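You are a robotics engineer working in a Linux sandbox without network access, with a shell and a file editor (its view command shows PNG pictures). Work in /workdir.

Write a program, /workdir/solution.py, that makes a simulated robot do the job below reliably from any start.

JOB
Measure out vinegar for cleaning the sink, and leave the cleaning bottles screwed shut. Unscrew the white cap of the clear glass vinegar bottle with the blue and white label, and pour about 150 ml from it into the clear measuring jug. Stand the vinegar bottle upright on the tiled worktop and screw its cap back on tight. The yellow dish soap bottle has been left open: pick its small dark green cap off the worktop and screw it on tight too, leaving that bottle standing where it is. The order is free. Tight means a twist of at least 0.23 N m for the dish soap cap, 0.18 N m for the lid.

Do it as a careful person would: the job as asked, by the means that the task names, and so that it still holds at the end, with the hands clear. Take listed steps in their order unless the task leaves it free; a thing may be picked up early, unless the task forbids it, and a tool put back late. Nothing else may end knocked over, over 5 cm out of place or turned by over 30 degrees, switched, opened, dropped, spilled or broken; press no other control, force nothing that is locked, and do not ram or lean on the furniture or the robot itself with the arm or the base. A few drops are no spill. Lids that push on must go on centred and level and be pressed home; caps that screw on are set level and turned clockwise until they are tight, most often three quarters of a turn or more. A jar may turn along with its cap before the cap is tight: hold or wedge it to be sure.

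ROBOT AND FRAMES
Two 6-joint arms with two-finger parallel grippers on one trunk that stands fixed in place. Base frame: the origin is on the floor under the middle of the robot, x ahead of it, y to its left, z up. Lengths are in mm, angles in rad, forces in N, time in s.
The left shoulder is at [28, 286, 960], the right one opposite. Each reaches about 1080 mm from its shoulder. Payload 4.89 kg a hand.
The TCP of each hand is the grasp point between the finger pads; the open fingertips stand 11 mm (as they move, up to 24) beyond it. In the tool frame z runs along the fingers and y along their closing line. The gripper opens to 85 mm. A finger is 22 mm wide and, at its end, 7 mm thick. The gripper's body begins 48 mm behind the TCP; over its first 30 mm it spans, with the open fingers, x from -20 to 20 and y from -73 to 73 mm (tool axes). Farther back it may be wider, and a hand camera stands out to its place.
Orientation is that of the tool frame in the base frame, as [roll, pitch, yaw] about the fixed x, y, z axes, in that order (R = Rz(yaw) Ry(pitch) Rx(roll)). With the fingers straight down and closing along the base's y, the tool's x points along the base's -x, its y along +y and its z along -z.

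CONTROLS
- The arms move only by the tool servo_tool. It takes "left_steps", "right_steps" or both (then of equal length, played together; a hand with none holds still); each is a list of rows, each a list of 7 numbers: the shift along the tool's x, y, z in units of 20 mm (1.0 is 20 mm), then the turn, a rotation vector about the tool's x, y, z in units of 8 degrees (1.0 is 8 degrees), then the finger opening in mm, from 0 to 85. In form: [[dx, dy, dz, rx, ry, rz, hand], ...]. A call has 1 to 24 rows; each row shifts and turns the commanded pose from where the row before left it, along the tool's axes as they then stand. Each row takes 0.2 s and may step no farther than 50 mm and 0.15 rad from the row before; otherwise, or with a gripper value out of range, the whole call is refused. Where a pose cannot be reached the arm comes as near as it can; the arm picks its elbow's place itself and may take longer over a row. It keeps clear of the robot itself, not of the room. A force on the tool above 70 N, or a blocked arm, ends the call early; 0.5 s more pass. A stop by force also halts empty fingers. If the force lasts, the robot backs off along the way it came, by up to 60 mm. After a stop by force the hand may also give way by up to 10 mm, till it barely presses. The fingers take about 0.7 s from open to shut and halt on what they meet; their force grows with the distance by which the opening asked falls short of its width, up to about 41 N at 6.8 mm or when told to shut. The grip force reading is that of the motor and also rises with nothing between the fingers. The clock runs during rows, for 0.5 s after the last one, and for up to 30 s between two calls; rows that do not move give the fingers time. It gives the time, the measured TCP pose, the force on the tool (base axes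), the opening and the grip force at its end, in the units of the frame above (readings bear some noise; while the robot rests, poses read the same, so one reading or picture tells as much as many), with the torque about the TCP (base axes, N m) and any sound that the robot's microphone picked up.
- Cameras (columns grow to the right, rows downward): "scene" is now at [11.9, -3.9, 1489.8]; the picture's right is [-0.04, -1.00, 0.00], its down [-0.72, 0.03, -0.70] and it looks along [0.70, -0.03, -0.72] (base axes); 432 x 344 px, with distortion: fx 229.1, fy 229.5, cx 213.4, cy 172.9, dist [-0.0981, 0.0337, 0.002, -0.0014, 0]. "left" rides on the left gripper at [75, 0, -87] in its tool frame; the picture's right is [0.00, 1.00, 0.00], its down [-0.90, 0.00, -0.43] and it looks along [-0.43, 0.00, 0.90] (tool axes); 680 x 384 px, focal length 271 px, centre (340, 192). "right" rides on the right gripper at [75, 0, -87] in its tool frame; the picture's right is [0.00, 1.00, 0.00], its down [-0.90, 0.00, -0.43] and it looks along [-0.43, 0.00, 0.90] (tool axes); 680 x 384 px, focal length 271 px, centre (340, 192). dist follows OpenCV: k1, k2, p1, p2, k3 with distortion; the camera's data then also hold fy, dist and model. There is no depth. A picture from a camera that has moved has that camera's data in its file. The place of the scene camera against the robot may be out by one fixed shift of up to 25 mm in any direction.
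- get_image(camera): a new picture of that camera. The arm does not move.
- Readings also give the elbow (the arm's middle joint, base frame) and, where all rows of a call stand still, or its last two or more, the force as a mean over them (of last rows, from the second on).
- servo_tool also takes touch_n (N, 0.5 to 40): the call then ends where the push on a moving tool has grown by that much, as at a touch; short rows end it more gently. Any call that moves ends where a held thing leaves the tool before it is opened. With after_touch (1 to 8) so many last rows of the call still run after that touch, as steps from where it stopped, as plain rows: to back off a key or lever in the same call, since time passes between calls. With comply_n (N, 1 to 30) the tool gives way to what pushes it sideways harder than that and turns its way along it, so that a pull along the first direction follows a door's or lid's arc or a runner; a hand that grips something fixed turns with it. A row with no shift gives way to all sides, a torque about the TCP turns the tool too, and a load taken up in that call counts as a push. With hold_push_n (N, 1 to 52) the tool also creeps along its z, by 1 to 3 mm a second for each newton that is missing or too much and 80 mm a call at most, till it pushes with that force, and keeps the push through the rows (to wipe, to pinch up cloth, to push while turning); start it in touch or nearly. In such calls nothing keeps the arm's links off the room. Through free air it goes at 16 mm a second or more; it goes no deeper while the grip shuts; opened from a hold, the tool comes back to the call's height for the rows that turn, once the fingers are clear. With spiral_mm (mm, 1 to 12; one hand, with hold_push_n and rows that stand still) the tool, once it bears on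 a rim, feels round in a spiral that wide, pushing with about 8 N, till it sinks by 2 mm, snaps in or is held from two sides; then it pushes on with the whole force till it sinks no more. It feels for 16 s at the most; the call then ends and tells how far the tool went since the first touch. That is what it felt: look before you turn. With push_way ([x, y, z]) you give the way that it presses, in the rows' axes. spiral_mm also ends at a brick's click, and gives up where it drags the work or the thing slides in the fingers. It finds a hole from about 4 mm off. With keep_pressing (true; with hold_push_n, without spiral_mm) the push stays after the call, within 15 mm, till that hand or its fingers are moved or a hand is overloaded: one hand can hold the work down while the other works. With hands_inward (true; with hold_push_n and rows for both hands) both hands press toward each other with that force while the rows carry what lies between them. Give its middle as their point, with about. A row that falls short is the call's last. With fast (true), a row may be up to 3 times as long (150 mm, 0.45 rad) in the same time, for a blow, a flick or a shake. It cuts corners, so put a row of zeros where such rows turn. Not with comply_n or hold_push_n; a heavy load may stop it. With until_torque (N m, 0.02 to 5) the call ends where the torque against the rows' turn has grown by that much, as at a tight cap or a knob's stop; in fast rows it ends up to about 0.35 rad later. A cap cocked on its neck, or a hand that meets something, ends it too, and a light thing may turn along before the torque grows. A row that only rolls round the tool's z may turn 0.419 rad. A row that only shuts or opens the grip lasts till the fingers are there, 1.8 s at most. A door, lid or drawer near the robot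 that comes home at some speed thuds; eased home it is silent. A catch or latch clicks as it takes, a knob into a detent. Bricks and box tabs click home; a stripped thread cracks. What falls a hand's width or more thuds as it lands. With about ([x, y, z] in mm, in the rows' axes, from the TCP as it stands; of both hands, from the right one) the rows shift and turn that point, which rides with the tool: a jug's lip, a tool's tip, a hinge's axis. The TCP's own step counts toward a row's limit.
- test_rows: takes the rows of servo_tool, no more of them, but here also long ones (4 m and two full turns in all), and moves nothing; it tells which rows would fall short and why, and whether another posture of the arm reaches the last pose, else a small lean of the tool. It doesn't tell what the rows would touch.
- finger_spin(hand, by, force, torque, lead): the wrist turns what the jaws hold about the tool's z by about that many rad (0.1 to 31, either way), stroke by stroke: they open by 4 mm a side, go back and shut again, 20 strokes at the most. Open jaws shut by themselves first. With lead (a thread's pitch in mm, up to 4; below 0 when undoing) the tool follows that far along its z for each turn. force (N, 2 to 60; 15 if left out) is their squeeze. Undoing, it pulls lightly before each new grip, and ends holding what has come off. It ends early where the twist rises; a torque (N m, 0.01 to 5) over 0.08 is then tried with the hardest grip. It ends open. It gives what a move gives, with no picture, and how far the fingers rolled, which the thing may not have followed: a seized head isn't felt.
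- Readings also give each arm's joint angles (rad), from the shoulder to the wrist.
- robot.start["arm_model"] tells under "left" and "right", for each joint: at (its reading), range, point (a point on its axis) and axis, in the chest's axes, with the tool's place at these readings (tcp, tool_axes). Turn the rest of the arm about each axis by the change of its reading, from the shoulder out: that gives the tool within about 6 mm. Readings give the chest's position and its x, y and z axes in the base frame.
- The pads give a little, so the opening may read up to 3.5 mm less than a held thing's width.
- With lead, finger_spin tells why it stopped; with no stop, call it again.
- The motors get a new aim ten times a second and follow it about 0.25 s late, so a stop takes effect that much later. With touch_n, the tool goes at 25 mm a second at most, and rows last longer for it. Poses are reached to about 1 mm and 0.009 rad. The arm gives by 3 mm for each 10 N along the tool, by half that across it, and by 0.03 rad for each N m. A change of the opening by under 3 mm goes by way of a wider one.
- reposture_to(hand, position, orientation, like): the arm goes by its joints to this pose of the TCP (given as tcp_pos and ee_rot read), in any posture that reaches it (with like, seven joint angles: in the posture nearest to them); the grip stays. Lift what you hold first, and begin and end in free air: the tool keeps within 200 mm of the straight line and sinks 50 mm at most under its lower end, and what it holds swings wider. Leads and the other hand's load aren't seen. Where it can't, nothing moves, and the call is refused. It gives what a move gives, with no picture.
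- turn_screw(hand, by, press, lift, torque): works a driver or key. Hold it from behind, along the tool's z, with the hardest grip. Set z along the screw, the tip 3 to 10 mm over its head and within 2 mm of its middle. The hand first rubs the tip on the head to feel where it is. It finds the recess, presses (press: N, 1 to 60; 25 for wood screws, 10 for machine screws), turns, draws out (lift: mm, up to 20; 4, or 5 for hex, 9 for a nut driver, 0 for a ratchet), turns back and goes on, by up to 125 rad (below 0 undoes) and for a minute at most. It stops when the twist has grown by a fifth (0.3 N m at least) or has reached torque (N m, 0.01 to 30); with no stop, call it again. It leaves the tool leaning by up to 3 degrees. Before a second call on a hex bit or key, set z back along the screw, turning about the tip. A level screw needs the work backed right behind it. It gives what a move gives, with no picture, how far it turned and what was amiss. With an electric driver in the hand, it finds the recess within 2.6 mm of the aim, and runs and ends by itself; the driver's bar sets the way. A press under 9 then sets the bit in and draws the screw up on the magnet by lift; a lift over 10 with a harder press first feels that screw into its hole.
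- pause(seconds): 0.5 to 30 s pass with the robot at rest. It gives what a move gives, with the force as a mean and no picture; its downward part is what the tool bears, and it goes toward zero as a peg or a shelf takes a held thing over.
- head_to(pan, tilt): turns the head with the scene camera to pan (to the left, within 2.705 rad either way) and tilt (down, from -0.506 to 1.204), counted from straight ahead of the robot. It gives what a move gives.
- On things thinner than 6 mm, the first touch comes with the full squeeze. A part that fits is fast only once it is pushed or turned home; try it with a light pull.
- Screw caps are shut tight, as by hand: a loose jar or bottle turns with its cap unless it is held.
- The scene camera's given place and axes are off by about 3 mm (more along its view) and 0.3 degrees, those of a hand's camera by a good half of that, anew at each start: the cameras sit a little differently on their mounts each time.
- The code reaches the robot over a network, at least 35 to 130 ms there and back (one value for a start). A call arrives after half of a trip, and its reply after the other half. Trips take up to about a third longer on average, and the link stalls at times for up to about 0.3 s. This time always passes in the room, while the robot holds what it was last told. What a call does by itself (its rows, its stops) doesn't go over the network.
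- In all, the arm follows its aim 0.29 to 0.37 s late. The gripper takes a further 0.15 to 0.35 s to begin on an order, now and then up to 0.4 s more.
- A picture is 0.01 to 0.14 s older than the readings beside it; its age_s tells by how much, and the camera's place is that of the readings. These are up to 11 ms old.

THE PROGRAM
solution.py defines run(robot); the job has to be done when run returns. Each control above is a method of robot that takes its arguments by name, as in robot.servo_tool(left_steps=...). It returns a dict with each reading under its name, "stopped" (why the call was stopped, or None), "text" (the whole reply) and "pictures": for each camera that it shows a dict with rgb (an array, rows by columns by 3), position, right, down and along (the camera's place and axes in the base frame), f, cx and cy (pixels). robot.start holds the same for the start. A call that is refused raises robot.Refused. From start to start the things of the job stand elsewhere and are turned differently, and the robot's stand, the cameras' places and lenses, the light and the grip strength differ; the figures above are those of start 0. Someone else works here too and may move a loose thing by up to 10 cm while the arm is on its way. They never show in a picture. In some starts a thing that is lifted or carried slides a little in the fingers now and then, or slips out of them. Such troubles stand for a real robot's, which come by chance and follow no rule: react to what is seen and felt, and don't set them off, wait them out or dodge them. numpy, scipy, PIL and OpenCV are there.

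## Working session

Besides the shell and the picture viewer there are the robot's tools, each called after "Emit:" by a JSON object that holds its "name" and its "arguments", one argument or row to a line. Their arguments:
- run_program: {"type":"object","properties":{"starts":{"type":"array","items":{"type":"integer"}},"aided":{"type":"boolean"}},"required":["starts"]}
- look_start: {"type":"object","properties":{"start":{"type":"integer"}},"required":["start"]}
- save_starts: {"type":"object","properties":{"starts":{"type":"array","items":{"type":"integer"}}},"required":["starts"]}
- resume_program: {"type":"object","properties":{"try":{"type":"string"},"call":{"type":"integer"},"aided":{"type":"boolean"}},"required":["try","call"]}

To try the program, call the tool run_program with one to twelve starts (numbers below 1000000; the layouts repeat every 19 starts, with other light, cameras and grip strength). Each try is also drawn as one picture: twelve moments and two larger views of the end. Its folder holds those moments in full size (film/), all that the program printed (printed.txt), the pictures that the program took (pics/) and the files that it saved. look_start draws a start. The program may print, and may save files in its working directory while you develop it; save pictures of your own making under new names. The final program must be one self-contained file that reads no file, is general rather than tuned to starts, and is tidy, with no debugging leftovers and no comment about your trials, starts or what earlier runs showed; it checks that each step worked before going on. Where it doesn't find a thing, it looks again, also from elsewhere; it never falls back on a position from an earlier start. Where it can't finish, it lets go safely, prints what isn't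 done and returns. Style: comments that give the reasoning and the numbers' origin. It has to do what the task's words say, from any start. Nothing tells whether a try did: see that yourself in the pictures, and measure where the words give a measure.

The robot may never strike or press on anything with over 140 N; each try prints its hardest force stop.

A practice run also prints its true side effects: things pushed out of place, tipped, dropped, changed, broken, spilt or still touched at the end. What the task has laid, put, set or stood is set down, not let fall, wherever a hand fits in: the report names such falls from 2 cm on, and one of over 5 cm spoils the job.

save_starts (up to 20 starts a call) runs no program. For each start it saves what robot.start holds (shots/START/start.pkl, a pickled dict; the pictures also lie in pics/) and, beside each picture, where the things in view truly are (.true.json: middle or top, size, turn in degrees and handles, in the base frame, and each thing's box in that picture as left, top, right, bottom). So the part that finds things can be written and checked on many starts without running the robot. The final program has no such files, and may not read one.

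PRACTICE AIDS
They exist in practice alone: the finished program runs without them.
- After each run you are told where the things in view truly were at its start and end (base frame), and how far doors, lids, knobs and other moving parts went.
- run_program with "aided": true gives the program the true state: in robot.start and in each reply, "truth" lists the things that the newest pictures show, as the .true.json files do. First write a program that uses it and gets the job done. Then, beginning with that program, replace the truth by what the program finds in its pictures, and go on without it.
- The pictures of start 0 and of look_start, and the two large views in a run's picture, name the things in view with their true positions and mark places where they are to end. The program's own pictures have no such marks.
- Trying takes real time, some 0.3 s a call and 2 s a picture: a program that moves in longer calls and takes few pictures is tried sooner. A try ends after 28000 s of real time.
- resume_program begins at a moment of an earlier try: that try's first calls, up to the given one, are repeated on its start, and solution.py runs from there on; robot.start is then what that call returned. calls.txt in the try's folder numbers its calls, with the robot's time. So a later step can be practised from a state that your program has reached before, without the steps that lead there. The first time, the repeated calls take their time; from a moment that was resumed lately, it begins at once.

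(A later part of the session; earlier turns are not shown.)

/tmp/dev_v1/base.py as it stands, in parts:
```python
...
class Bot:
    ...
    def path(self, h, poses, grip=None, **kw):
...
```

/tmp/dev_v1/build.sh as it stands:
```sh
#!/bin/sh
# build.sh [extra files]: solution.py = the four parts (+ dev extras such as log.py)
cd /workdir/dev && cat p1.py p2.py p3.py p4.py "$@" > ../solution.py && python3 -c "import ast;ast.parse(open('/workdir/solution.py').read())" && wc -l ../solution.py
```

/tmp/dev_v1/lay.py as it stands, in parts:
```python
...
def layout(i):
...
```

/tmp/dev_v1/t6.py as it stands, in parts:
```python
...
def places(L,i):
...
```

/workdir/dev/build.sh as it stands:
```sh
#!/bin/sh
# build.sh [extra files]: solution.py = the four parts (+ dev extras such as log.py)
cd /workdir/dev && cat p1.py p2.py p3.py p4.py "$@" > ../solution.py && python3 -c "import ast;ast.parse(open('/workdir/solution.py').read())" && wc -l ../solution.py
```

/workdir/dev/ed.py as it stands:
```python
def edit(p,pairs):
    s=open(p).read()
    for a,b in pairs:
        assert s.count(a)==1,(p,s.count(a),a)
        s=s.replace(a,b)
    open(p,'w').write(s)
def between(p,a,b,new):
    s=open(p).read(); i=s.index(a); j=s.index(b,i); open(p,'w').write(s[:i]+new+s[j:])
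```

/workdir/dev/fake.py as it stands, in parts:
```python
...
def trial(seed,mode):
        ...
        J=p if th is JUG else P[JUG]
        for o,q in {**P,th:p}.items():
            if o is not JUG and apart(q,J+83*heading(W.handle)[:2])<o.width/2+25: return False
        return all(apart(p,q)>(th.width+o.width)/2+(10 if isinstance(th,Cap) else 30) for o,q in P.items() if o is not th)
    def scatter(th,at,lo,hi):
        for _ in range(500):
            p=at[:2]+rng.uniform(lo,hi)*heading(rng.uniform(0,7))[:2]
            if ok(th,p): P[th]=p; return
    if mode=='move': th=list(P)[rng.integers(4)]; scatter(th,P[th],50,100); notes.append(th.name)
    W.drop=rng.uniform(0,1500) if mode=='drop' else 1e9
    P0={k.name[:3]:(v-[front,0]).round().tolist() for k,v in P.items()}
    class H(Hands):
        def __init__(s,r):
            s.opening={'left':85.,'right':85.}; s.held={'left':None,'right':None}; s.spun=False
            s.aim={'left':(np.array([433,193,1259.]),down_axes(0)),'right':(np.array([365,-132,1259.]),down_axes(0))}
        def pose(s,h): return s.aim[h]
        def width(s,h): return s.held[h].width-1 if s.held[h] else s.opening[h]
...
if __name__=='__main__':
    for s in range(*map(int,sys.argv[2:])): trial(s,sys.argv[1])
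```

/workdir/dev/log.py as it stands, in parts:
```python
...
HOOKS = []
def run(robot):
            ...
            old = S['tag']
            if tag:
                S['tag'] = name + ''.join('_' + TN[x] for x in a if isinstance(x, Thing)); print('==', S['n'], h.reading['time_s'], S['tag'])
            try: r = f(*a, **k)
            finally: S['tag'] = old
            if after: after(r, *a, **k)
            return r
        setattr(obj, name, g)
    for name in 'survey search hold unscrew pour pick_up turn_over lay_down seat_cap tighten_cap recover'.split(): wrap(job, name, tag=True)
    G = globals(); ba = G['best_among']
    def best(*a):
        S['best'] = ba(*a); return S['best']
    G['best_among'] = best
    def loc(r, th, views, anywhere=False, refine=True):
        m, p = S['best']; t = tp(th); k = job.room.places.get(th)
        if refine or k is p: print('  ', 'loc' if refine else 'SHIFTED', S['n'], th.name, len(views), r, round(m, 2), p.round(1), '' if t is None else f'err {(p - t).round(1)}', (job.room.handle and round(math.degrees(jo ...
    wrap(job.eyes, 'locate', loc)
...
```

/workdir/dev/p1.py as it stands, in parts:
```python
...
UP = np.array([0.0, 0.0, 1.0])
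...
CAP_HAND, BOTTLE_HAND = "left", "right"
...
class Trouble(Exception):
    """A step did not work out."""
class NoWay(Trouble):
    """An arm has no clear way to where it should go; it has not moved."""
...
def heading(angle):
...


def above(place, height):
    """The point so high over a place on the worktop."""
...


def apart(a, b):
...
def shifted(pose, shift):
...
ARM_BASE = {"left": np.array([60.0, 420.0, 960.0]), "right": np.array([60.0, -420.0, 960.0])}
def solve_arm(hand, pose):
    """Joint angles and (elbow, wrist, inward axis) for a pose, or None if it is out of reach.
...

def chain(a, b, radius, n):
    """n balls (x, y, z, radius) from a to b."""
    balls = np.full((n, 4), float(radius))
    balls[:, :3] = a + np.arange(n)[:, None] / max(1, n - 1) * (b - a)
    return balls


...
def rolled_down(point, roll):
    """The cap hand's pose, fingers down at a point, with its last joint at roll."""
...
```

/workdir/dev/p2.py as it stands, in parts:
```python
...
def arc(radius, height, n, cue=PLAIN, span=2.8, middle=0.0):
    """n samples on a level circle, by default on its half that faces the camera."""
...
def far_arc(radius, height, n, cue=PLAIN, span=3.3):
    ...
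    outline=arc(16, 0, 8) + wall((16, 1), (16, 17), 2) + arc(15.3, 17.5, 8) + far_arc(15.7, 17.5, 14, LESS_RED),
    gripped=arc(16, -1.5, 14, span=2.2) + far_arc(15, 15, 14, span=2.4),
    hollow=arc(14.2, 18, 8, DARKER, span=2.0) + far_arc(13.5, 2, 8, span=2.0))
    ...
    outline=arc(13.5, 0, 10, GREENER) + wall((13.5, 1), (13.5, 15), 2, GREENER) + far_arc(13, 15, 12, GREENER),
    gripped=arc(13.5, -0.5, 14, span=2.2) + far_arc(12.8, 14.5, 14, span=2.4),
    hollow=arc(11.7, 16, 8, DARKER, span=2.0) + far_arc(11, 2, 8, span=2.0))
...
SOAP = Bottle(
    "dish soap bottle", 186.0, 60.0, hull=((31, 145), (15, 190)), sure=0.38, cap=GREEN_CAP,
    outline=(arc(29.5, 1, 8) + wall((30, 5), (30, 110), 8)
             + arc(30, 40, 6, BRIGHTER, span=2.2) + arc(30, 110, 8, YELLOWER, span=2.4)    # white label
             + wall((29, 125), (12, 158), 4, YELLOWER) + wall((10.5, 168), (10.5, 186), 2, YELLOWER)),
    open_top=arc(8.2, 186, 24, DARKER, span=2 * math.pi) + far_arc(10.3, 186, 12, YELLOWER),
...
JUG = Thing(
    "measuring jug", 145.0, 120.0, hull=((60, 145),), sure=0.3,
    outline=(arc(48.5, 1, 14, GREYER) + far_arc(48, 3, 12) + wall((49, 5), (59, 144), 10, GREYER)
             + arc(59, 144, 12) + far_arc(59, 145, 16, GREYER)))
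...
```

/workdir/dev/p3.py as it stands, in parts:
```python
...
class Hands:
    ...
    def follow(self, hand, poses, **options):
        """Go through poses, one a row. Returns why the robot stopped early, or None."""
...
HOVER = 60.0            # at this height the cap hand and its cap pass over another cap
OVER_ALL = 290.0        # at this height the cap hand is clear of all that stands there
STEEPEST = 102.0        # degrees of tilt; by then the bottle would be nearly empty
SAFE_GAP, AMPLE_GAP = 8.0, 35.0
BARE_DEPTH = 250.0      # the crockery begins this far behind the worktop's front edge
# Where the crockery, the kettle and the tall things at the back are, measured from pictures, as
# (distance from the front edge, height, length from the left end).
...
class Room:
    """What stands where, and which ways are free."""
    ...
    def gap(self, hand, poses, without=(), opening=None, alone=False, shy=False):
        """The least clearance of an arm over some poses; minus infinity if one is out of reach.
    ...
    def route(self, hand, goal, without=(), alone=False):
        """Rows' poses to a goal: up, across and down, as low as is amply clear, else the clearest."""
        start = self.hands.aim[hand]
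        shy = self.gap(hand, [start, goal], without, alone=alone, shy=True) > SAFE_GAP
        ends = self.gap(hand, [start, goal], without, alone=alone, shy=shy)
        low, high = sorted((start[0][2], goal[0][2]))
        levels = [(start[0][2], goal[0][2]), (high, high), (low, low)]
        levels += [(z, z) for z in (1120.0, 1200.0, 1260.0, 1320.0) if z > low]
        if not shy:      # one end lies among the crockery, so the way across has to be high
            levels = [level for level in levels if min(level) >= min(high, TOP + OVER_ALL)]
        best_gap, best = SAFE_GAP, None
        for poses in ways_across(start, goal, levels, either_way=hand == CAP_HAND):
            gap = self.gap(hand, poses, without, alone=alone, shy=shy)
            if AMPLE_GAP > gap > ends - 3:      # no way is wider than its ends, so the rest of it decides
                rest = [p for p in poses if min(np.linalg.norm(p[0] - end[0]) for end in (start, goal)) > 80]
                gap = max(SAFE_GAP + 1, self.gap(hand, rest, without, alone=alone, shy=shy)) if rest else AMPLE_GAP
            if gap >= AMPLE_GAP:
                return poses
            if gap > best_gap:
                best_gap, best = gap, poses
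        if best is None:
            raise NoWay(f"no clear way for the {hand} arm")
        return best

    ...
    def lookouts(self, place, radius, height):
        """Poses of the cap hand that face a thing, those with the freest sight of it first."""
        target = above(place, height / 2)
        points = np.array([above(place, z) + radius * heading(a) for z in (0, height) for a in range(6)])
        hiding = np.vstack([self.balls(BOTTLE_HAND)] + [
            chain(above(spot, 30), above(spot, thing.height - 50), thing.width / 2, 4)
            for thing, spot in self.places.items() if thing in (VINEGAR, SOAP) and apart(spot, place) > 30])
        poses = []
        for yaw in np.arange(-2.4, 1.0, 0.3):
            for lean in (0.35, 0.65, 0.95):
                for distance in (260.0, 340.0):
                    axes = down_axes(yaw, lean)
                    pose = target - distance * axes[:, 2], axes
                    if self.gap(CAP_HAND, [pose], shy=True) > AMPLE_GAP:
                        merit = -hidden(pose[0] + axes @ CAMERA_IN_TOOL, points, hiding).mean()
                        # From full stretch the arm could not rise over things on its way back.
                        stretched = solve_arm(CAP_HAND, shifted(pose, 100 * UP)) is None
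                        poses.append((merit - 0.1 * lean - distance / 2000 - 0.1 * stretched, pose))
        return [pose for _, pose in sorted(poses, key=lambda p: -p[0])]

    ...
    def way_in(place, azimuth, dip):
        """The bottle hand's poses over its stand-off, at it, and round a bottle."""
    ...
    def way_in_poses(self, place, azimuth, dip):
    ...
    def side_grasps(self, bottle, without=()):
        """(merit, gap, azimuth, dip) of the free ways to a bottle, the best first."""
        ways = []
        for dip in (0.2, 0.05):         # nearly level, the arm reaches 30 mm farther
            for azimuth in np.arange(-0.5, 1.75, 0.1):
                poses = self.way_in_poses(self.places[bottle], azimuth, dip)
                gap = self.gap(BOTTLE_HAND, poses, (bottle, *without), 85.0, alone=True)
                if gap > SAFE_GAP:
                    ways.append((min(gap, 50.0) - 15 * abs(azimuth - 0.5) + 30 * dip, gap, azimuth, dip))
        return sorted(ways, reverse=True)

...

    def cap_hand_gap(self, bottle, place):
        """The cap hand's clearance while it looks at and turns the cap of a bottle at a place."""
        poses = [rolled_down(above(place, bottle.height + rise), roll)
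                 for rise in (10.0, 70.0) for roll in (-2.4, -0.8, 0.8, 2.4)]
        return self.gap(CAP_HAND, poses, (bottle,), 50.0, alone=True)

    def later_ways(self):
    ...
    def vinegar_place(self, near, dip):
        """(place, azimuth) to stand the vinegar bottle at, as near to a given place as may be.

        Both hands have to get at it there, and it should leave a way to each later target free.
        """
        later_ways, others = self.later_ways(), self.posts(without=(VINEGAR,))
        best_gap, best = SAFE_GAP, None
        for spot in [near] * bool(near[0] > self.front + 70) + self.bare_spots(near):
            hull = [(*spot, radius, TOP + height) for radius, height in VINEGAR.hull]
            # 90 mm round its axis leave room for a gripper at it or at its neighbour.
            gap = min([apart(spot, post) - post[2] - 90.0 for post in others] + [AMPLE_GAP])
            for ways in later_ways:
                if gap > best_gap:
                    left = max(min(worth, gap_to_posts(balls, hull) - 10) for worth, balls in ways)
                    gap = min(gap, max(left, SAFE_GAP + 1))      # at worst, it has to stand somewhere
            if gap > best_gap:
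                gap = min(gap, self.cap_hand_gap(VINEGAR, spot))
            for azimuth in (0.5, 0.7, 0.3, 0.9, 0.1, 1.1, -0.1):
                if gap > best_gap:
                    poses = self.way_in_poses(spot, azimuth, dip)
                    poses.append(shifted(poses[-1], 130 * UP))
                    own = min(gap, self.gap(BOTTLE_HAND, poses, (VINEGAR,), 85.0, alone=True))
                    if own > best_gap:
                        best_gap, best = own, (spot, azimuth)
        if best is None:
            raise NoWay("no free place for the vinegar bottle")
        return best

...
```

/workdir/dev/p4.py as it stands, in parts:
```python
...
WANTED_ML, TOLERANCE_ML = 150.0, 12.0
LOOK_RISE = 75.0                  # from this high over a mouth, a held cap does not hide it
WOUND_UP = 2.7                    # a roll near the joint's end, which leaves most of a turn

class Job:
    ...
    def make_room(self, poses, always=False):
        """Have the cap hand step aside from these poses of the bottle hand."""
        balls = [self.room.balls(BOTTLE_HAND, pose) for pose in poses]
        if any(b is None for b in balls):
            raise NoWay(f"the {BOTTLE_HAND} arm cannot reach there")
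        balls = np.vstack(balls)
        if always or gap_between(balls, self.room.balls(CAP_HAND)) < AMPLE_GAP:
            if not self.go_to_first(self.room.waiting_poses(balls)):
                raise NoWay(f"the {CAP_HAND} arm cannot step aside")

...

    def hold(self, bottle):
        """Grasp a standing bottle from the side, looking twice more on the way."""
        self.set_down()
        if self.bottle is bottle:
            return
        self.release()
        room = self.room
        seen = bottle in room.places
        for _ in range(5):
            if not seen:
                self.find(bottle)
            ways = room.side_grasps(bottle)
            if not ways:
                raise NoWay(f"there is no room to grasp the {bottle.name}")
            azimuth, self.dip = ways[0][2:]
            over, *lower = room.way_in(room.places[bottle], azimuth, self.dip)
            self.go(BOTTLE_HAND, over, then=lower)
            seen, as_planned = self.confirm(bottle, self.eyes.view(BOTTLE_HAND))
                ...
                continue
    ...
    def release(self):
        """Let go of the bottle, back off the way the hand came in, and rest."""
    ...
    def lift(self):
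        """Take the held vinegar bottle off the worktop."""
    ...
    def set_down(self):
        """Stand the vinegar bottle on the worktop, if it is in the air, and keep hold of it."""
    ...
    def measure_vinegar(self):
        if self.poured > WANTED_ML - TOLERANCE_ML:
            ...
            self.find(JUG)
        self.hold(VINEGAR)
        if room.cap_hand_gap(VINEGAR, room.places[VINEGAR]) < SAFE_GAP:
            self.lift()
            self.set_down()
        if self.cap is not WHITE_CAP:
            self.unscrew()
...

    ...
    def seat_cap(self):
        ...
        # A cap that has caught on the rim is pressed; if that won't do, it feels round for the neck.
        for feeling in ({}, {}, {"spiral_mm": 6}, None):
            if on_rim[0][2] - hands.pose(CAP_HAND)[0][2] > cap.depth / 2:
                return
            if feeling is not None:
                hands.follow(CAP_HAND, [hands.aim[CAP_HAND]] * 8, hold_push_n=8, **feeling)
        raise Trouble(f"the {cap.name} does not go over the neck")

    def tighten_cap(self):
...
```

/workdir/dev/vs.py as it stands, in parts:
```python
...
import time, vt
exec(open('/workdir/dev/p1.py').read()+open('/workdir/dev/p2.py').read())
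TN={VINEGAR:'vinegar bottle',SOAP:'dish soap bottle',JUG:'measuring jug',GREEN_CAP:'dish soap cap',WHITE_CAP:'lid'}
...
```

```bash
cd /workdir; cat > /tmp/e.py <<'EOF'
import sys; sys.path.insert(0,'dev')
from ed import edit, between
edit('dev/p1.py',[('''def chain(a, b, radius, n):''','''def stretched(hand, poses, spare):
    """Whether the arm, at one of the poses, could not reach so many mm farther out."""
    ways = [pose[0] - ARM_BASE[hand] for pose in poses]
    return any(solve_arm(hand, shifted(pose, spare * way / np.linalg.norm(way))) is None
               for pose, way in zip(poses, ways))


def chain(a, b, radius, n):''')])
edit('dev/p2.py',[("gripped=arc(16, -1.5, 14, span=2.2) + far_arc(15, 15, 14, span=2.4)","gripped=arc(16, 0.5, 14, span=2.2) + far_arc(15, 17, 14, span=2.4)"),
("gripped=arc(13.5, -0.5, 14, span=2.2) + far_arc(12.8, 14.5, 14, span=2.4)","gripped=arc(13.5, 0.5, 14, span=2.2) + far_arc(12.8, 15.5, 14, span=2.4)")])
edit('dev/p3.py',[("""                        stretched = solve_arm(CAP_HAND, shifted(pose, 100 * UP)) is None
                        poses.append((merit - 0.1 * lean - distance / 2000 - 0.1 * stretched, pose))
""","""                        merit -= 0.1 * stretched(CAP_HAND, [pose], 50)
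                        poses.append((merit - 0.1 * lean - distance / 2000, pose))
"""),
("""                    ways.append((min(gap, 50.0) - 15 * abs(azimuth - 0.5) + 30 * dip, gap, azimuth, dip))
""","""                    merit = min(gap, 50.0) - 15 * abs(azimuth - 0.5) + 30 * dip
                    ways.append((merit - 15 * stretched(BOTTLE_HAND, poses, SPARE_REACH), gap, azimuth, dip))
"""),
("""                    if own > best_gap:
""","""                    if own > best_gap and not stretched(BOTTLE_HAND, poses, SPARE_REACH):
"""),
("""SAFE_GAP, AMPLE_GAP = 8.0, 35.0
""","""SAFE_GAP, AMPLE_GAP = 8.0, 35.0
SPARE_REACH = 10.0      # a closer look may show a thing this much farther off
""")])
edit('dev/p4.py',[("""        balls = [self.room.balls(BOTTLE_HAND, pose) for pose in poses]
        if any(b is None for b in balls):
            raise NoWay(f"the {BOTTLE_HAND} arm cannot reach there")
        balls = np.vstack(balls)
""","""        balls = [b for b in (self.room.balls(BOTTLE_HAND, pose) for pose in poses) if b is not None]
        if not balls:
            raise NoWay(f"the {BOTTLE_HAND} arm cannot reach there")
        balls = np.vstack(balls)
"""),
("""        for feeling in ({}, {}, {"spiral_mm": 6}, None):
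            if on_rim[0][2] - hands.pose(CAP_HAND)[0][2] > cap.depth / 2:
                return
            if feeling is not None:
                hands.follow(CAP_HAND, [hands.aim[CAP_HAND]] * 8, hold_push_n=8, **feeling)
        raise Trouble(f"the {cap.name} does not go over the neck")
""","""        for feeling in ({}, {}, {"spiral_mm": 6}):
            if hands.pose(CAP_HAND)[0][2] > on_rim[0][2] - cap.depth / 2:
                hands.follow(CAP_HAND, [hands.aim[CAP_HAND]] * 8, hold_push_n=8, **feeling)
        if hands.pose(CAP_HAND)[0][2] > on_rim[0][2] - 3:      # the picture gives the cap's edge to 3 mm
            raise Trouble(f"the {cap.name} does not go over the neck")
""")])
EOF
python3 /tmp/e.py; export OMP_NUM_THREADS=1; (python3 dev/fake.py plain 0 19 > /tmp/f1.txt; python3 dev/fake.py drop 38 76 >> /tmp/f1.txt ) &  python3 dev/fake.py move 19 95 > /tmp/f2.txt; wait; cat /tmp/f1.txt /tmp/f2.txt | grep -E 'BAD|Trouble|\(-' | cut -c1-460; head -19 /tmp/f1.txt | cut -c1-50
```

```text
16 BAD holds 4 carry 1220 cpu 2 (27, 'run/attempt/<lambda>/shut/tighten_cap') (11, 'run/attempt/measure_vinegar/h2/hold') [] (['Trouble: there is no room to grasp the dish soap bottle', 'Poured 149 ml by weight. Not done: the dish soap bottle is not screwed shut'], {'vin': [118.0, 63.0], 'dis': [232.0, 346.0], 'mea': [118.0, -75.0], 'gre': [82.0, 250.0]}, -0.2, np.float64(448.0))
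59 ok  holds 3 carry 1975 cpu 4 (9, 'run/attempt/<lambda>/shut/tighten_cap') (29, '<lambda>/shut/pick_up/grip_cap/line') [('drop', 'white cap', [209.0, 112.0])] ['Trouble: there is no room to lay the white cap down']
73 BAD holds 5 carry 2353 cpu 3 (27, 'run/attempt/<lambda>/shut/tighten_cap') (11, 'run/attempt/measure_vinegar/h2/hold') [('drop', 'white cap', [131.0, 188.0])] (['Trouble: there is no room to grasp the dish soap bottle', 'Poured 149 ml by weight. Not done: the dish soap bottle is not screwed shut'], {'vin': [118.0, 63.0], 'dis': [232.0, 346.0], 'mea': [118.0, -75.0], 'gre': [82.0, 250.0]}, -0.2, np.float64(448.0))
54 BAD holds 4 carry 1561 cpu 3 (27, 'run/attempt/<lambda>/shut/tighten_cap') (11, 'run/attempt/measure_vinegar/h2/hold') ['dish soap bottle'] (['Trouble: there is no room to grasp the dish soap bottle', 'Poured 149 ml by weight. Not done: the dish soap bottle is not screwed shut'], {'vin': [118.0, 63.0], 'dis': [296.0, 386.0], 'mea': [118.0, -75.0], 'gre': [82.0, 250.0]}, -0.2, np.float64(448.0))
75 BAD holds 4 carry 1213 cpu 3 (27, 'run/attempt/<lambda>/shut/tighten_cap') (31, 'trial/run/attempt/measure_vinegar/pour') ['measuring jug'] (['Trouble: there is no room to grasp the dish soap bottle', 'Poured 149 ml by weight. Not done: the dish soap bottle is not screwed shut'], {'vin': [185.0, 171.0], 'dis': [307.0, 200.0], 'mea': [160.0, -118.0], 'gre': [82.0, 250.0]}, 0.4, np.float64(448.0))
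0 ok  holds 2 carry 1903 cpu 2 (4, 'shut/tighten_c
1 ok  holds 2 carry 1646 cpu 3 (26, 'attempt/<lamb
2 ok  holds 2 carry 1618 cpu 2 (9, 'run/attempt/<l
3 ok  holds 3 carry 2147 cpu 2 (9, 'run/attempt/<l
4 ok  holds 2 carry 1854 cpu 3 (6, 'shut/tighten_c
5 ok  holds 2 carry 2072 cpu 3 (8, 'shut/tighten_c
6 ok  holds 2 carry 1905 cpu 2 (7, 'shut/tighten_c
7 ok  holds 2 carry 1916 cpu 3 (26, 'run/attempt/<
8 ok  holds 2 carry 2026 cpu 4 (9, 'run/attempt/<l
9 ok  holds 2 carry 1688 cpu 3 (9, 'run/attempt/<l
10 ok  holds 2 carry 1560 cpu 3 (9, 'run/attempt/<
11 ok  holds 2 carry 1869 cpu 3 (26, 'run/attempt/
12 ok  holds 2 carry 1630 cpu 2 (26, 'run/attempt/
13 ok  holds 2 carry 1839 cpu 3 (22, 'shut/tighten
14 ok  holds 2 carry 1734 cpu 3 (9, 'run/attempt/<
15 ok  holds 2 carry 2397 cpu 3 (9, 'run/attempt/<
16 BAD holds 4 carry 1220 cpu 2 (27, 'run/attempt/
17 ok  holds 2 carry 1709 cpu 2 (9, 'run/attempt/<
18 ok  holds 2 carry 1371 cpu 2 (26, 'run/attempt/
```

```bash
cd /workdir; cat dev/lay.py; cat > /tmp/e.py <<'EOF'
import sys; sys.path.insert(0,'dev')
from ed import edit, between
edit('dev/p3.py',[("""                    poses.append(shifted(poses[-1], 130 * UP))
                    own = min(gap, self.gap(BOTTLE_HAND, poses, (VINEGAR,), 85.0, alone=True))
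                    if own > best_gap and not stretched(BOTTLE_HAND, poses, SPARE_REACH):
""","""                    lifted = shifted(poses[-1], 130 * UP)
                    own = min(gap, self.gap(BOTTLE_HAND, poses + [lifted], (VINEGAR,), 85.0, alone=True))
                    if own > best_gap and stretched(BOTTLE_HAND, poses, SPARE_REACH):
                        own = min(own, 2 * SAFE_GAP)
                    if own > best_gap:
""")])
edit('dev/fake.py',[("    if mode=='move':","""    if mode=='noise':
        for th in P: P[th]=P[th]+rng.normal(0,2.5,2)
        front+=rng.normal(0,4); end+=rng.normal(0,4); W.handle+=rng.normal(0,.08)
    if mode=='move':""")])
EOF
python3 /tmp/e.py; export OMP_NUM_THREADS=1; (python3 dev/fake.py noise 0 95 > /tmp/f1.txt ) &  python3 dev/fake.py noise 95 190 > /tmp/f2.txt; wait; cat /tmp/f1.txt /tmp/f2.txt | grep -E 'BAD|Trouble|\(-' | cut -c1-460
```

```text
import json, numpy as np, math
def layout(i):
    T={}
    for c in ['scene','left','right']:
        for t in json.load(open(f'/workdir/shots/{i%19}/pics/000_{c}.true.json'))['things']: T[t['name']]=t
    w=np.array(T['tiled worktop']['top'][:2]); a=math.radians(T['measuring jug']['yaw'])
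    return dict(edge=w[0]-365, wy=w[1], vinegar=np.array(T['vinegar bottle']['centre'][:2]), soap=np.array(T['dish soap bottle']['centre'][:2]),
       jug=np.array(T['measuring jug']['centre'][:2])-15*np.array([math.cos(a),math.sin(a)]), handle=a, green=w+[-290,230])
77 ok  holds 2 carry 1802 cpu 10 (25, 'shut/tighten_cap/rise/move/line') (31, 'trial/run/attempt/measure_vinegar/pour') [] ['Trouble: the left arm cannot step aside']
111 BAD holds 4 carry 585 cpu 0 (23, 'shut/tighten_cap/rise/move/line') (24, 'attempt/<lambda>/shut/h2/hold') [] (['Trouble: there is no room to grasp the vinegar bottle', 'Poured 0 ml by weight. Not done: the jug has not got 150 ml of vinegar'], {'vin': [120.0, 61.0], 'dis': [235.0, 344.0], 'mea': [122.0, -69.0], 'gre': [86.0, 252.0]}, -0.2, np.float64(444.8222669513851))
183 BAD holds 4 carry 1409 cpu 3 (9, 'run/attempt/<lambda>/shut/tighten_cap') (31, 'trial/run/attempt/measure_vinegar/pour') [] (['Trouble: no clear way for the left arm', 'Poured 149 ml by weight. Not done: the vinegar bottle is not screwed shut'], {'vin': [131.0, -2.0], 'dis': [273.0, 273.0], 'mea': [110.0, -426.0], 'gre': [81.0, 154.0]}, -2.9, np.float64(494.5891394773405))
```

```bash
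cd /workdir; cat > /tmp/t.py <<'EOF'
import sys; A=sys.argv[1:]; sys.argv=['x']; sys.path.insert(0,'/workdir/dev')
import fake, traceback, numpy as np
mr=fake.Room.route; n=[0]
def f(self,hand,goal,*a,**k):
    try: return mr(self,hand,goal,*a,**k)
    except fake.NoWay:
        n[0]+=1
        if n[0]<3: print([x.name for x in traceback.extract_stack()[-7:]], hand,'goal',goal[0].round(),np.round(fake.solve_arm(hand,goal)[0],2) if fake.solve_arm(hand,goal) else None, {h:(p[0].round(),p[1][:,2].round(2)) for h,p in self.hands.aim.items()}, [self.gap(hand,[p],shy=s) for p in (self.hands.aim[hand],goal) for s in (0,1)], np.round(fake.solve_arm('left',self.hands.aim['left'])[0],2), {t.name:p.round() for t,p in self.places.items()},self.front,file=sys.stderr)
        raise
fake.Room.route=f
fake.trial(int(A[1]),A[0])
EOF
export OMP_NUM_THREADS=1; python3 /tmp/t.py noise 183; python3 /tmp/t.py noise 77; cat > /tmp/t2.py <<'EOF'
import sys; sys.argv=['x']; sys.path.insert(0,'/workdir/dev')
from fake import *
L=layout(16); r=Room(None); r.front=448; r.left_end=723; r.places={VINEGAR:L['vinegar'],SOAP:L['soap'],JUG:L['jug'],GREEN_CAP:L['green']}; r.handle=L['handle']
for dip in (0.05,0.2,0.4,0.6):
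    print(dip,[(round(a,1),round(max(-99,r.gap('right',r.way_in_poses(L['vinegar'],a,dip),(VINEGAR,),85.,alone=True)))) for a in np.arange(-.5,.6,.1).tolist()])
for a in (-.2,-.1,0,.1):
    print(a,[np.round(solve_arm('right',p)[0],2).tolist() if solve_arm('right',p) else None for p in r.way_in(L['vinegar'],a,.2)])
EOF
python3 /tmp/t2.py
```

```text
183 BAD holds 4 carry 1409 cpu 4 (9, 'run/attempt/<lambda>/shut/tighten_cap') (31, 'trial/run/attempt/measure_vinegar/pour') [] (['Trouble: no clear way for the left arm', 'Poured 149 ml by weight. Not done: the vinegar bottle is not screwed shut'], {'vin': [131.0, -2.0], 'dis': [273.0, 273.0], 'mea': [110.0, -426.0], 'gre': [81.0, 154.0]}, -2.9, np.float64(494.5891394773405))
77 ok  holds 2 carry 1802 cpu 6 (25, 'shut/tighten_cap/rise/move/line') (31, 'trial/run/attempt/measure_vinegar/pour') [] ['Trouble: the left arm cannot step aside']
0.05 [(-0.5, -99), (-0.4, -99), (-0.3, -99), (-0.2, -99), (-0.1, -99), (-0.0, -99), (0.1, 12), (0.2, 6), (0.3, -2), (0.4, -9), (0.5, -15)]
0.2 [(-0.5, -99), (-0.4, -99), (-0.3, -99), (-0.2, -99), (-0.1, -99), (-0.0, -99), (0.1, 11), (0.2, 6), (0.3, -2), (0.4, -9), (0.5, -15)]
0.4 [(-0.5, -99), (-0.4, -99), (-0.3, -99), (-0.2, -99), (-0.1, -99), (-0.0, 15), (0.1, 11), (0.2, 4), (0.3, -3), (0.4, -9), (0.5, -15)]
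0.6 [(-0.5, -99), (-0.4, -99), (-0.3, -99), (-0.2, -99), (-0.1, -99), (-0.0, 14), (0.1, 9), (0.2, 2), (0.3, -4), (0.4, -9), (0.5, -14)]
-0.2 [None, None, None]
-0.1 [None, None, [0.85, 0.61, 0.0, 1.44, 0.15, -2.49, 0.27]]
0 [None, [0.99, 0.45, 0.0, 1.64, 0.17, -2.53, 0.29], [0.82, 0.55, 0.0, 1.53, 0.23, -2.37, 0.21]]
0.1 [[0.99, 0.2, 0.0, 1.44, -0.24, -2.44, 0.24], [0.94, 0.37, 0.0, 1.76, 0.26, -2.39, 0.22], [0.79, 0.5, 0.0, 1.61, 0.29, -2.24, 0.16]]['attempt', '<lambda>', 'shut', 'seat_cap', 'look_at_top', 'go', 'f'] left goal [ 585. -130. 1211.] None {'left': (array([620., 290., 963.]), array([ 0.,  0., -1.])), 'right': (array([ 585., -130.,  986.]), array([ 0.86,  0.47, -0.2 ]))} [np.float64(75.58503776728284), np.float64(75.58503776728284), -inf, -inf] [-0.01  0.25  0.    1.76  2.01  1.57  0.  ] {'dish soap bottle': array([768., 273.]), 'measuring jug': array([ 605., -426.]), 'green cap': array([575., 154.]), 'vinegar bottle': array([ 585., -130.])} 494.5891394773405
['attempt', '<lambda>', 'shut', 'seat_cap', 'look_at_top', 'go', 'f'] left goal [ 585. -130. 1211.] None {'left': (array([ 620.,  290., 1008.]), array([ 0.,  0., -1.])), 'right': (array([ 585., -130.,  985.]), array([ 0.86,  0.47, -0.2 ]))} [np.float64(90.63127889833945), np.float64(90.63127889833945), -inf, -inf] [-0.01  0.21  0.    1.69  1.9   1.57  0.  ] {'dish soap bottle': array([768., 273.]), 'measuring jug': array([ 605., -426.]), 'green cap': array([575., 154.]), 'vinegar bottle': array([ 585., -130.])} 494.5891394773405
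['<lambda>', 'shut', 'step_aside', 'make_room', 'go_to_first', 'go', 'f'] left goal [ 591.  479. 1223.] [-0.36  0.08  0.    1.28  1.36  1.57 -0.  ] {'left': (array([ 768.,  275., 1164.]), array([ 0.,  0., -1.])), 'right': (array([768., 275., 985.]), array([ 0.95,  0.3 , -0.05]))} [np.float64(-4.859066512376728), np.float64(-4.859066512376728), np.float64(94.17045405107035), np.float64(94.17045405107035)] [ 0.02  0.57  0.    0.78  1.35  1.57 -1.92] {'dish soap bottle': array([768., 275.]), 'measuring jug': array([ 572., -267.]), 'vinegar bottle': array([636., -60.])} 440.7283119975698
['<lambda>', 'shut', 'step_aside', 'make_room', 'go_to_first', 'go', 'f'] left goal [ 591.  479. 1293.] [-0.36  0.13  0.    1.03  1.17  1.57 -0.  ] {'left': (array([ 768.,  275., 1164.]), array([ 0.,  0., -1.])), 'right': (array([768., 275., 985.]), array([ 0.95,  0.3 , -0.05]))} [np.float64(-4.859066512376728), np.float64(-4.859066512376728), np.float64(94.17045405107035), np.float64(94.17045405107035)] [ 0.02  0.57  0.    0.78  1.35  1.57 -1.92] {'dish soap bottle': array([768., 275.]), 'measuring jug': array([ 572., -267.]), 'vinegar bottle': array([636., -60.])} 440.7283119975698
```

```bash
cd /workdir; cat > /tmp/e.py <<'EOF'
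import sys; sys.path.insert(0,'dev')
from ed import edit, between
edit('dev/p3.py',[("""        shy = self.gap(hand, [start, goal], without, alone=alone, shy=True) > SAFE_GAP
        ends = self.gap(hand, [start, goal], without, alone=alone, shy=shy)
""","""        ends, shy_ends = (self.gap(hand, [start, goal], without, alone=alone, shy=shy) for shy in (False, True))
        shy = shy_ends >= min(ends, SAFE_GAP)
        ends = shy_ends if shy else ends
"""),
("""            for azimuth in np.arange(-0.5, 1.75, 0.1):
                poses = self.way_in_poses(self.places[bottle], azimuth, dip)
                gap = self.gap(BOTTLE_HAND, poses, (bottle, *without), 85.0, alone=True)
                if gap > SAFE_GAP:
""","""            for azimuth in np.arange(-0.5, 1.75, 0.05):
                poses = self.way_in_poses(self.places[bottle], azimuth, dip)
                gap = self.gap(BOTTLE_HAND, poses, (bottle, *without), 85.0, alone=True)
                if gap > 0:             # the hand goes in by touch
"""),
('''    def cap_hand_gap(self, bottle, place):
        """The cap hand's clearance while it looks at and turns the cap of a bottle at a place."""
        poses = [rolled_down(above(place, bottle.height + rise), roll)
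                 for rise in (10.0, 70.0) for roll in (-2.4, -0.8, 0.8, 2.4)]
        return self.gap(CAP_HAND, poses, (bottle,), 50.0, alone=True)
''','''    def cap_hand_gap(self, place, spare_reach):
        """The cap hand's clearance while it looks at and turns the vinegar bottle's cap at a place."""
        poses = [rolled_down(above(place, VINEGAR.height + rise), roll)
                 for rise in (10.0, LOOK_RISE) for roll in (-2.4, -0.8, 0.8, 2.4)]
        if stretched(CAP_HAND, poses[-1:], spare_reach):
            return -math.inf
        return self.gap(CAP_HAND, poses, (VINEGAR,), 50.0, alone=True)
'''),
("gap = min(gap, self.cap_hand_gap(VINEGAR, spot))","gap = min(gap, self.cap_hand_gap(spot, 2 * SPARE_REACH))"),
("""OVER_ALL = 290.0 ""","""LOOK_RISE = 75.0        # from this high over a bottle's mouth, a held cap does not hide it
OVER_ALL = 290.0 """)])
edit('dev/p4.py',[("""LOOK_RISE = 75.0                  # from this high over a mouth, a held cap does not hide it
""",""),
("""        self.hold(VINEGAR)
        if room.cap_hand_gap(VINEGAR, room.places[VINEGAR]) < SAFE_GAP:
            self.lift()
            self.set_down()
""","""        self.hold(VINEGAR)
"""),
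('''    def hold(self, bottle):
        """Grasp a standing bottle from the side, looking twice more on the way."""
        self.set_down()
        if self.bottle is bottle:
            return
        self.release()
        room = self.room
''','''    def hold(self, bottle):
        """Have a bottle stand in the hand; the vinegar is moved if the cap hand can't get at it."""
        if self.bottle is not bottle:
            self.release()
            self.grasp(bottle)
            if bottle is VINEGAR and self.room.cap_hand_gap(self.room.places[VINEGAR], SPARE_REACH) < 0:
                self.lift()
        self.set_down()

    def grasp(self, bottle):
        """Grasp a standing bottle from the side, looking twice more on the way."""
        room = self.room
''')])
edit('dev/log.py',[("survey search hold unscrew","survey search grasp unscrew")])
edit('dev/fake.py',[("for s in range(*map(int,sys.argv[2:]))","for s in range(*map(int,sys.argv[2:5]))"),("if mode=='noise':","if mode!='plain':")])
EOF
python3 /tmp/e.py; export OMP_NUM_THREADS=1; (python3 dev/fake.py noise 76 190 > /tmp/f1.txt ) &  (python3 dev/fake.py noise 16 800 19; python3 dev/fake.py noise 18 600 19;  python3 dev/fake.py noise 190 228) > /tmp/f2.txt; wait; cat /tmp/f1.txt /tmp/f2.txt | grep -E 'BAD|Trouble|\(-' | cut -c1-460
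```

```text
(no output)
```

```bash
cd /workdir; export OMP_NUM_THREADS=1; (python3 dev/fake.py move 200 300 > /tmp/f1.txt ) &  (python3 dev/fake.py drop 200 280) > /tmp/f2.txt; wait; cat /tmp/f1.txt /tmp/f2.txt | grep -E 'BAD|Trouble|\(-' | sed -E "s/\([0-9]+, '[^']*'\)//g" | cut -c1-400
cat > dev/x4.py <<'EOF'

def stale(job, S, truth):
    rng = np.random.default_rng(int(job.hands.reading['left_tcp_pos'][0] * 10)); done = set()
    def spoil(th):
        if th in done or th not in job.room.places: return
        done.add(th); room = job.room
        for _ in range(200):
            p = room.places[th] + rng.uniform(50, 100) * heading(rng.uniform(0, 7))[:2]
            if room.front + 60 < p[0] < room.front + (300 if th is SOAP else 220) and all(apart(p, q) > (th.width + o.width) / 2 + 55 for o, q in room.places.items() if o is not th):
                print('STALE', th.name, room.places[th].round(), p.round()); room.places[th] = p; return
    def before(name, what):
        f = getattr(job, name)
        def g(*a):
            spoil(what(*a)); return f(*a)
        setattr(job, name, g)
    before('grasp', lambda b: b); before('pick_up', lambda c: c); before('pour', lambda *a: JUG)
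HOOKS.append(stale)
EOF
dev/build.sh log.py x4.py
```

```text
253 BAD holds 4 carry 488 cpu 1   ['vinegar bottle'] (['Trouble: there is no room to grasp the vinegar bottle', 'Poured 0 ml by weight. Not done: the jug has not got 150 ml of vinegar'], {'vin': [156.0, -163.0], 'dis': [264.0, 115.0], 'mea': [99.0, -291.0], 'gre': [88.0, 202.0]}, -2.0, np.float64(393.8743314695863))
254 BAD holds 4 carry 1289 cpu 2   ['dish soap bottle'] (['Trouble: there is no room to grasp the dish soap bottle', 'Poured 149 ml by weight. Not done: the dish soap bottle is not screwed shut'], {'vin': [183.0, 160.0], 'dis': [296.0, 447.0], 'mea': [127.0, -233.0], 'gre': [84.0, 250.0]}, -1.9, np.float64(446.28035411053645))
284 BAD holds 4 carry 1191 cpu 2   ['dish soap bottle'] (['Trouble: there is no room to grasp the dish soap bottle', 'Poured 149 ml by weight. Not done: the dish soap bottle is not screwed shut'], {'vin': [179.0, 170.0], 'dis': [277.0, 271.0], 'mea': [76.0, -138.0], 'gre': [76.0, 252.0]}, 0.5, np.float64(454.3155591711564))
249 ok  holds 3 carry 1805 cpu 3   [('drop', 'white cap', [169.0, 174.0])] ['Trouble: there is no room to lay the white cap down']
263 BAD holds 6 carry 1339 cpu 4   [('drop', 'white cap', [149.0, 290.0]), 'q', 'q'] (['Trouble: there is no room to grasp the dish soap bottle', 'Poured 149 ml by weight. Not done: the dish soap bottle is not screwed shut'], {'vin': [117.0, 68.0], 'dis': [236.0, 348.0], 'mea': [121.0, -74.0], 'gre': [84.0, 251.0]}, -0.2, np.float64(446.1055283612369))
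273 BAD holds 2 carry 1825 cpu 3   [('drop', 'white cap', [204.0, 52.0])] (['Trouble: there is no room to pick up the white cap', 'Poured 149 ml by weight. Not done: the vinegar bottle is not screwed shut'], {'vin': [180.0, 162.0], 'dis': [228.0, 393.0], 'mea': [122.0, -229.0], 'gre': [78.0, 252.0]}, -1.9, np.float64(449.249416153265))
1512 ../solution.py
```

Emit:
{"name": "run_program", "arguments": {
  "starts": [131,135,138,141],
  "aided": true
}}

```text
start 131: the program ran to its end; ended at 549 s after 169 calls; force stops 0; side effects: none; picture: runs/021_start131/film.png
truly, at the start (base frame, mm): vinegar bottle middle [596.0, 52.0, 1019.0], turned -77.0 degrees; measuring jug middle [536.0, -188.0, 975.0], turned 142.0 degrees; tiled worktop top [770.0, -30.0, 903.0], turned -90.0 degrees; dish soap bottle middle [622.0, 214.0, 996.0], turned 171.0 degrees; lid middle [596.0, 52.0, 1130.0], turned -77.0 degrees; dish soap cap middle [480.0, 200.0, 911.0], turned -90.0 degrees; kettle lid middle [796.0, 544.0, 1118.0], turned to -0.0 degrees (shut 0.0, open 82.0); kettle switch middle [722.0, 462.0, 941.0], turned to 0.0 degrees (shut 0.0, open 14.0)
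truly, at the end (base frame, mm): vinegar bottle middle [597.0, 52.0, 1019.0], turned -72.0 degrees; measuring jug middle [536.0, -188.0, 975.0], turned 142.0 degrees; tiled worktop top [770.0, -30.0, 903.0], turned -90.0 degrees; dish soap bottle middle [622.0, 214.0, 996.0], turned 170.0 degrees; dish soap cap middle [622.0, 214.0, 1084.0], turned 162.0 degrees; kettle lid middle [796.0, 544.0, 1118.0], turned to -0.0 degrees (shut 0.0, open 82.0); kettle switch middle [722.0, 462.0, 941.0], turned to 0.0 degrees (shut 0.0, open 14.0); kettle middle [805.0, 517.0, 1017.0], turned -70.0 degrees; lid middle [597.0, 52.0, 1131.0], turned -35.0 degrees; kettle base middle [794.0, 547.0, 914.0], turned -70.0 degrees
truly, parts that move: kettle lid turns from 0 (shut) to 82 (open) degrees: -0 at the start, -0 to -0 on the way, -0 at the end; kettle switch turns from 0 (shut) to 14 (open) degrees: 0 at the start, 0 to 0 on the way, 0 at the end; food waste caddy lid turns from 0 (shut) to 108 (open) degrees: -0 at the start, -0 to -0 on the way, -0 at the end; food waste caddy handle turns from -94 (shut) to 94 (open) degrees: -94 at the start, -94 to -94 on the way, -94 at the end

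start 135: the program ran to its end; ended at 606 s after 177 calls; force stops 0; side effects: none; picture: runs/021_start135/film.png
truly, at the start (base frame, mm): vinegar bottle middle [634.0, 34.0, 1019.0], turned 138.0 degrees; measuring jug middle [580.0, -200.0, 975.0], turned -157.0 degrees; tiled worktop top [870.0, -30.0, 903.0], turned -90.0 degrees; dish soap bottle middle [660.0, 335.0, 996.0], turned 101.0 degrees; lid middle [634.0, 34.0, 1130.0], turned 138.0 degrees; dish soap cap middle [580.0, 200.0, 911.0], turned -90.0 degrees
truly, at the end (base frame, mm): vinegar bottle middle [637.0, 34.0, 1019.0], turned 151.0 degrees; measuring jug middle [580.0, -200.0, 975.0], turned -157.0 degrees; tiled worktop top [870.0, -30.0, 903.0], turned -90.0 degrees; dish soap bottle middle [661.0, 333.0, 996.0], turned 103.0 degrees; dish soap cap middle [661.0, 333.0, 1084.0], turned 173.0 degrees; kettle lid middle [896.0, 544.0, 1118.0], turned to -0.0 degrees (shut 0.0, open 82.0); kettle switch middle [822.0, 462.0, 941.0], turned to 0.0 degrees (shut 0.0, open 14.0); lid middle [637.0, 34.0, 1131.0], turned 178.0 degrees; kettle middle [905.0, 517.0, 1017.0], turned -70.0 degrees; kettle base middle [894.0, 547.0, 914.0], turned -70.0 degrees
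truly, parts that move: kettle lid turns from 0 (shut) to 82 (open) degrees: -0 at the start, -0 to -0 on the way, -0 at the end; kettle switch turns from 0 (shut) to 14 (open) degrees: 0 at the start, 0 to 0 on the way, 0 at the end; food waste caddy lid turns from 0 (shut) to 108 (open) degrees: -0 at the start, -0 to -0 on the way, -0 at the end

start 138: the program ran to its end; ended at 597 s after 180 calls; force stops 0; side effects: none; picture: runs/021_start138/film.png
truly, at the start (base frame, mm): vinegar bottle middle [563.0, 29.0, 1019.0], turned 133.0 degrees; measuring jug middle [500.0, -349.0, 975.0], turned -103.0 degrees; tiled worktop top [770.0, -80.0, 903.0], turned -90.0 degrees; dish soap bottle middle [672.0, 68.0, 996.0], turned 97.0 degrees; lid middle [563.0, 29.0, 1130.0], turned 133.0 degrees; dish soap cap middle [480.0, 150.0, 911.0], turned -90.0 degrees
truly, at the end (base frame, mm): vinegar bottle middle [594.0, 254.0, 1019.0], turned 121.0 degrees; measuring jug middle [500.0, -349.0, 975.0], turned -103.0 degrees; tiled worktop top [770.0, -80.0, 903.0], turned -90.0 degrees; dish soap bottle middle [673.0, 67.0, 996.0], turned 96.0 degrees; lid middle [594.0, 254.0, 1131.0], turned -109.0 degrees; kettle lid middle [796.0, 494.0, 1118.0], turned to -0.0 degrees (shut 0.0, open 82.0); kettle switch middle [722.0, 412.0, 941.0], turned to 0.0 degrees (shut 0.0, open 14.0); kettle middle [805.0, 467.0, 1017.0], turned -70.0 degrees; dish soap cap middle [673.0, 67.0, 1084.0], turned 154.0 degrees; kettle base middle [794.0, 497.0, 914.0], turned -70.0 degrees
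truly, parts that move: kettle lid turns from 0 (shut) to 82 (open) degrees: -0 at the start, -0 to -0 on the way, -0 at the end; kettle switch turns from 0 (shut) to 14 (open) degrees: 0 at the start, 0 to 0 on the way, 0 at the end; left low cupboard door turns from 0 (shut) to 108 (open) degrees: 0 at the start, 0 to 0 on the way, 0 at the end; food waste caddy lid turns from 0 (shut) to 108 (open) degrees: -0 at the start, -0 to -0 on the way, -0 at the end

start 141: the program ran to its end; ended at 616 s after 177 calls; force stops 0; side effects: none; picture: runs/021_start141/film.png
truly, at the start (base frame, mm): vinegar bottle middle [505.0, 131.0, 1019.0], turned -51.0 degrees; measuring jug middle [458.0, -203.0, 975.0], turned -106.0 degrees; tiled worktop top [770.0, 20.0, 903.0], turned -90.0 degrees; dish soap bottle middle [631.0, 166.0, 996.0], turned -147.0 degrees; lid middle [505.0, 131.0, 1130.0], turned -51.0 degrees; dish soap cap middle [480.0, 250.0, 911.0], turned -90.0 degrees
truly, at the end (base frame, mm): vinegar bottle middle [592.0, 9.0, 1019.0], turned -71.0 degrees; measuring jug middle [458.0, -203.0, 975.0], turned -106.0 degrees; tiled worktop top [770.0, 20.0, 903.0], turned -90.0 degrees; dish soap bottle middle [631.0, 167.0, 996.0], turned -147.0 degrees; kettle lid middle [796.0, 594.0, 1118.0], turned to -0.0 degrees (shut 0.0, open 82.0); kettle switch middle [722.0, 512.0, 941.0], turned to 0.0 degrees (shut 0.0, open 14.0); dish soap cap middle [631.0, 167.0, 1084.0], turned 155.0 degrees; kettle middle [805.0, 567.0, 1017.0], turned -70.0 degrees; lid middle [592.0, 9.0, 1131.0], turned -14.0 degrees; kettle base middle [794.0, 597.0, 914.0], turned -70.0 degrees
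truly, parts that move: kettle lid turns from 0 (shut) to 82 (open) degrees: -0 at the start, -0 to -0 on the way, -0 at the end; kettle switch turns from 0 (shut) to 14 (open) degrees: 0 at the start, 0 to 0 on the way, 0 at the end; left low cupboard door turns from 0 (shut) to 108 (open) degrees: 0 at the start, 0 to 0 on the way, 0 at the end; food waste caddy lid turns from 0 (shut) to 108 (open) degrees: -0 at the start, -0 to -0 on the way, -0 at the end
```

```bash
cd /workdir; for r in runs/021_start1*; do echo "## $r"; grep -E 'STALE|Trouble|SHIFTED|MOVED|False 0.* \[|reach|sunk|blocked|Poured|   top|first touch' $r/printed.txt | cut -c1-150; done
```

```text
## runs/021_start131
STALE vinegar bottle [598.  52.] [600. -19.]
   top vinegar bottle False [[597.4, 53.0], [596.4, 51.4]] err [1.  0.2] [[0.1, 0.11], [0.56, 0.61]]
STALE measuring jug [ 548. -196.] [ 563. -137.]
STALE white cap [519. 325.] [468. 386.]
   top vinegar bottle True [[597.8, 52.2], [598.0, 51.8]] err [0.9 0. ] [[0.38, 0.54], [0.15, 0.27]]
   reach 25.0 0.52 [-1.1 -0.1 24.9]
   sunk 11.6 [-0.2 -0.8]
   top vinegar bottle False [[597.9, 51.8]] err [ 0.9 -0.2] [[0.15], [0.57]]
STALE green cap [482. 200.] [523. 151.]
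STALE dish soap bottle [624. 214.] [629. 287.]
   top dish soap bottle True [[622.3, 214.5], [623.6, 213.2]] err [0.9 0.9] [[0.68, 0.68], [0.14, 0.18]]
   reach 27.5 0.55 [ 1.3 -0.3 24.9]
   sunk 11.9 [-1.  -0.1]
   top dish soap bottle False [[623.4, 214.4]] err [1.4 0.4] [[0.04], [0.66]]
Poured 145 ml by weight. All done.
## runs/021_start135
STALE vinegar bottle [635.  34.] [703.  71.]
   top vinegar bottle False [[635.0, 31.6], [634.0, 35.6]] err [-0.5  0.5] [[0.07, 0.12], [0.51, 0.64]]
STALE measuring jug [ 593. -193.] [ 625. -259.]
STALE white cap [695. 185.] [710. 137.]
   top vinegar bottle True [[636.4, 34.8], [636.8, 34.2]] err [-0.4  0.5] [[0.49, 0.56], [0.31, 0.26]]
   reach 25.0 0.4 [-2.4  0.1 25.9]
   >> 108 437.0 servo_tool ['the left tool went since the first touch: [1.5, -2.6, -11.5]', 'stopped in row 8 (left hand): it sank and bears again, or
   sunk 11.1 [ 1.8 -2.7]
   top vinegar bottle False [[636.6, 32.5]] err [-0.4 -0.5] [[0.14], [0.56]]
STALE green cap [581. 200.] [661. 230.]
STALE dish soap bottle [660. 333.] [721. 344.]
   loc 137 dish soap bottle 1 False 0.29 [658.9 333.5] err [-1.1 -1.5] 
   top dish soap bottle True [[662.0, 333.2], [662.5, 332.5]] err [ 0.2 -0.1] [[0.71, 0.63], [0.14, 0.13]]
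   reach 26.5 0.51 [-0.9  0.2 26. ]
   sunk 10.5 [ 1.5 -0.4]
   top dish soap bottle False [[663.0, 332.9]] err [1.  0.9] [[0.03], [0.6]]
Poured 147 ml by weight. All done.
## runs/021_start138
STALE vinegar bottle [563.  28.] [498.  -2.]
   top vinegar bottle False [[564.7, 25.6], [562.0, 28.9]] err [-0.7 -0.7] [[0.14, 0.13], [0.51, 0.66]]
STALE measuring jug [ 502. -336.] [ 532. -280.]
STALE white cap [488. 360.] [485. 451.]
   top vinegar bottle True [[593.3, 253.0], [593.6, 253.2]] err [-0.6 -0.9] [[0.51, 0.52], [0.24, 0.25]]
   reach 25.5 0.46 [-1.1 -0.2 26.4]
   >> 112 432.9 servo_tool ['the left tool went since the first touch: [2.3, 1.7, -11.3]', 'stopped in row 8 (left hand): it sank and bears again, or 
   sunk 11.0 [2.  0.2]
   top vinegar bottle False [[593.7, 252.9]] err [-0.3 -1.1] [[0.13], [0.57]]
STALE green cap [480. 148.] [514.  81.]
STALE dish soap bottle [672.  66.] [596. 118.]
   top dish soap bottle True [[672.2, 66.8], [673.0, 66.0]] err [-0.4 -0.6] [[0.69, 0.68], [0.13, 0.14]]
   reach 25.5 0.63 [-0.5  0.5 25.6]
   sunk 9.6 [0.2 0. ]
   top dish soap bottle False [[672.6, 65.4]] err [-0.4 -1.6] [[0.03], [0.65]]
Poured 155 ml by weight. All done.
## runs/021_start141
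STALE vinegar bottle [504. 131.] [493.  32.]
   top vinegar bottle False [[503.8, 132.0], [505.0, 129.0]] err [-0.6 -0.5] [[0.09, 0.14], [0.56, 0.68]]
STALE measuring jug [ 462. -186.] [ 470. -277.]
STALE white cap [486. 465.] [549. 490.]
   top vinegar bottle True [[590.9, 8.6], [591.4, 8.4]] err [-0.9 -0.5] [[0.49, 0.53], [0.26, 0.33]]
   reach 19.0 0.47 [-1.3 -0.2 21.7]
   sunk 8.6 [ 0.5 -0.7]
   top vinegar bottle False [[589.9, 7.0]] err [-1.1 -1. ] [[0.14], [0.57]]
STALE green cap [478. 252.] [538. 256.]
STALE dish soap bottle [630. 166.] [686. 170.]
   top dish soap bottle True [[630.4, 167.0], [630.9, 166.5]] err [-0.4 -0.2] [[0.66, 0.66], [0.15, 0.19]]
   reach 23.0 0.57 [-0.6  0.3 25.2]
   sunk 7.9 [0.4 0.1]
   top dish soap bottle False [[630.2, 165.8]] err [-0.9 -1.2] [[0.03], [0.64]]
Poured 155 ml by weight. All done.
```

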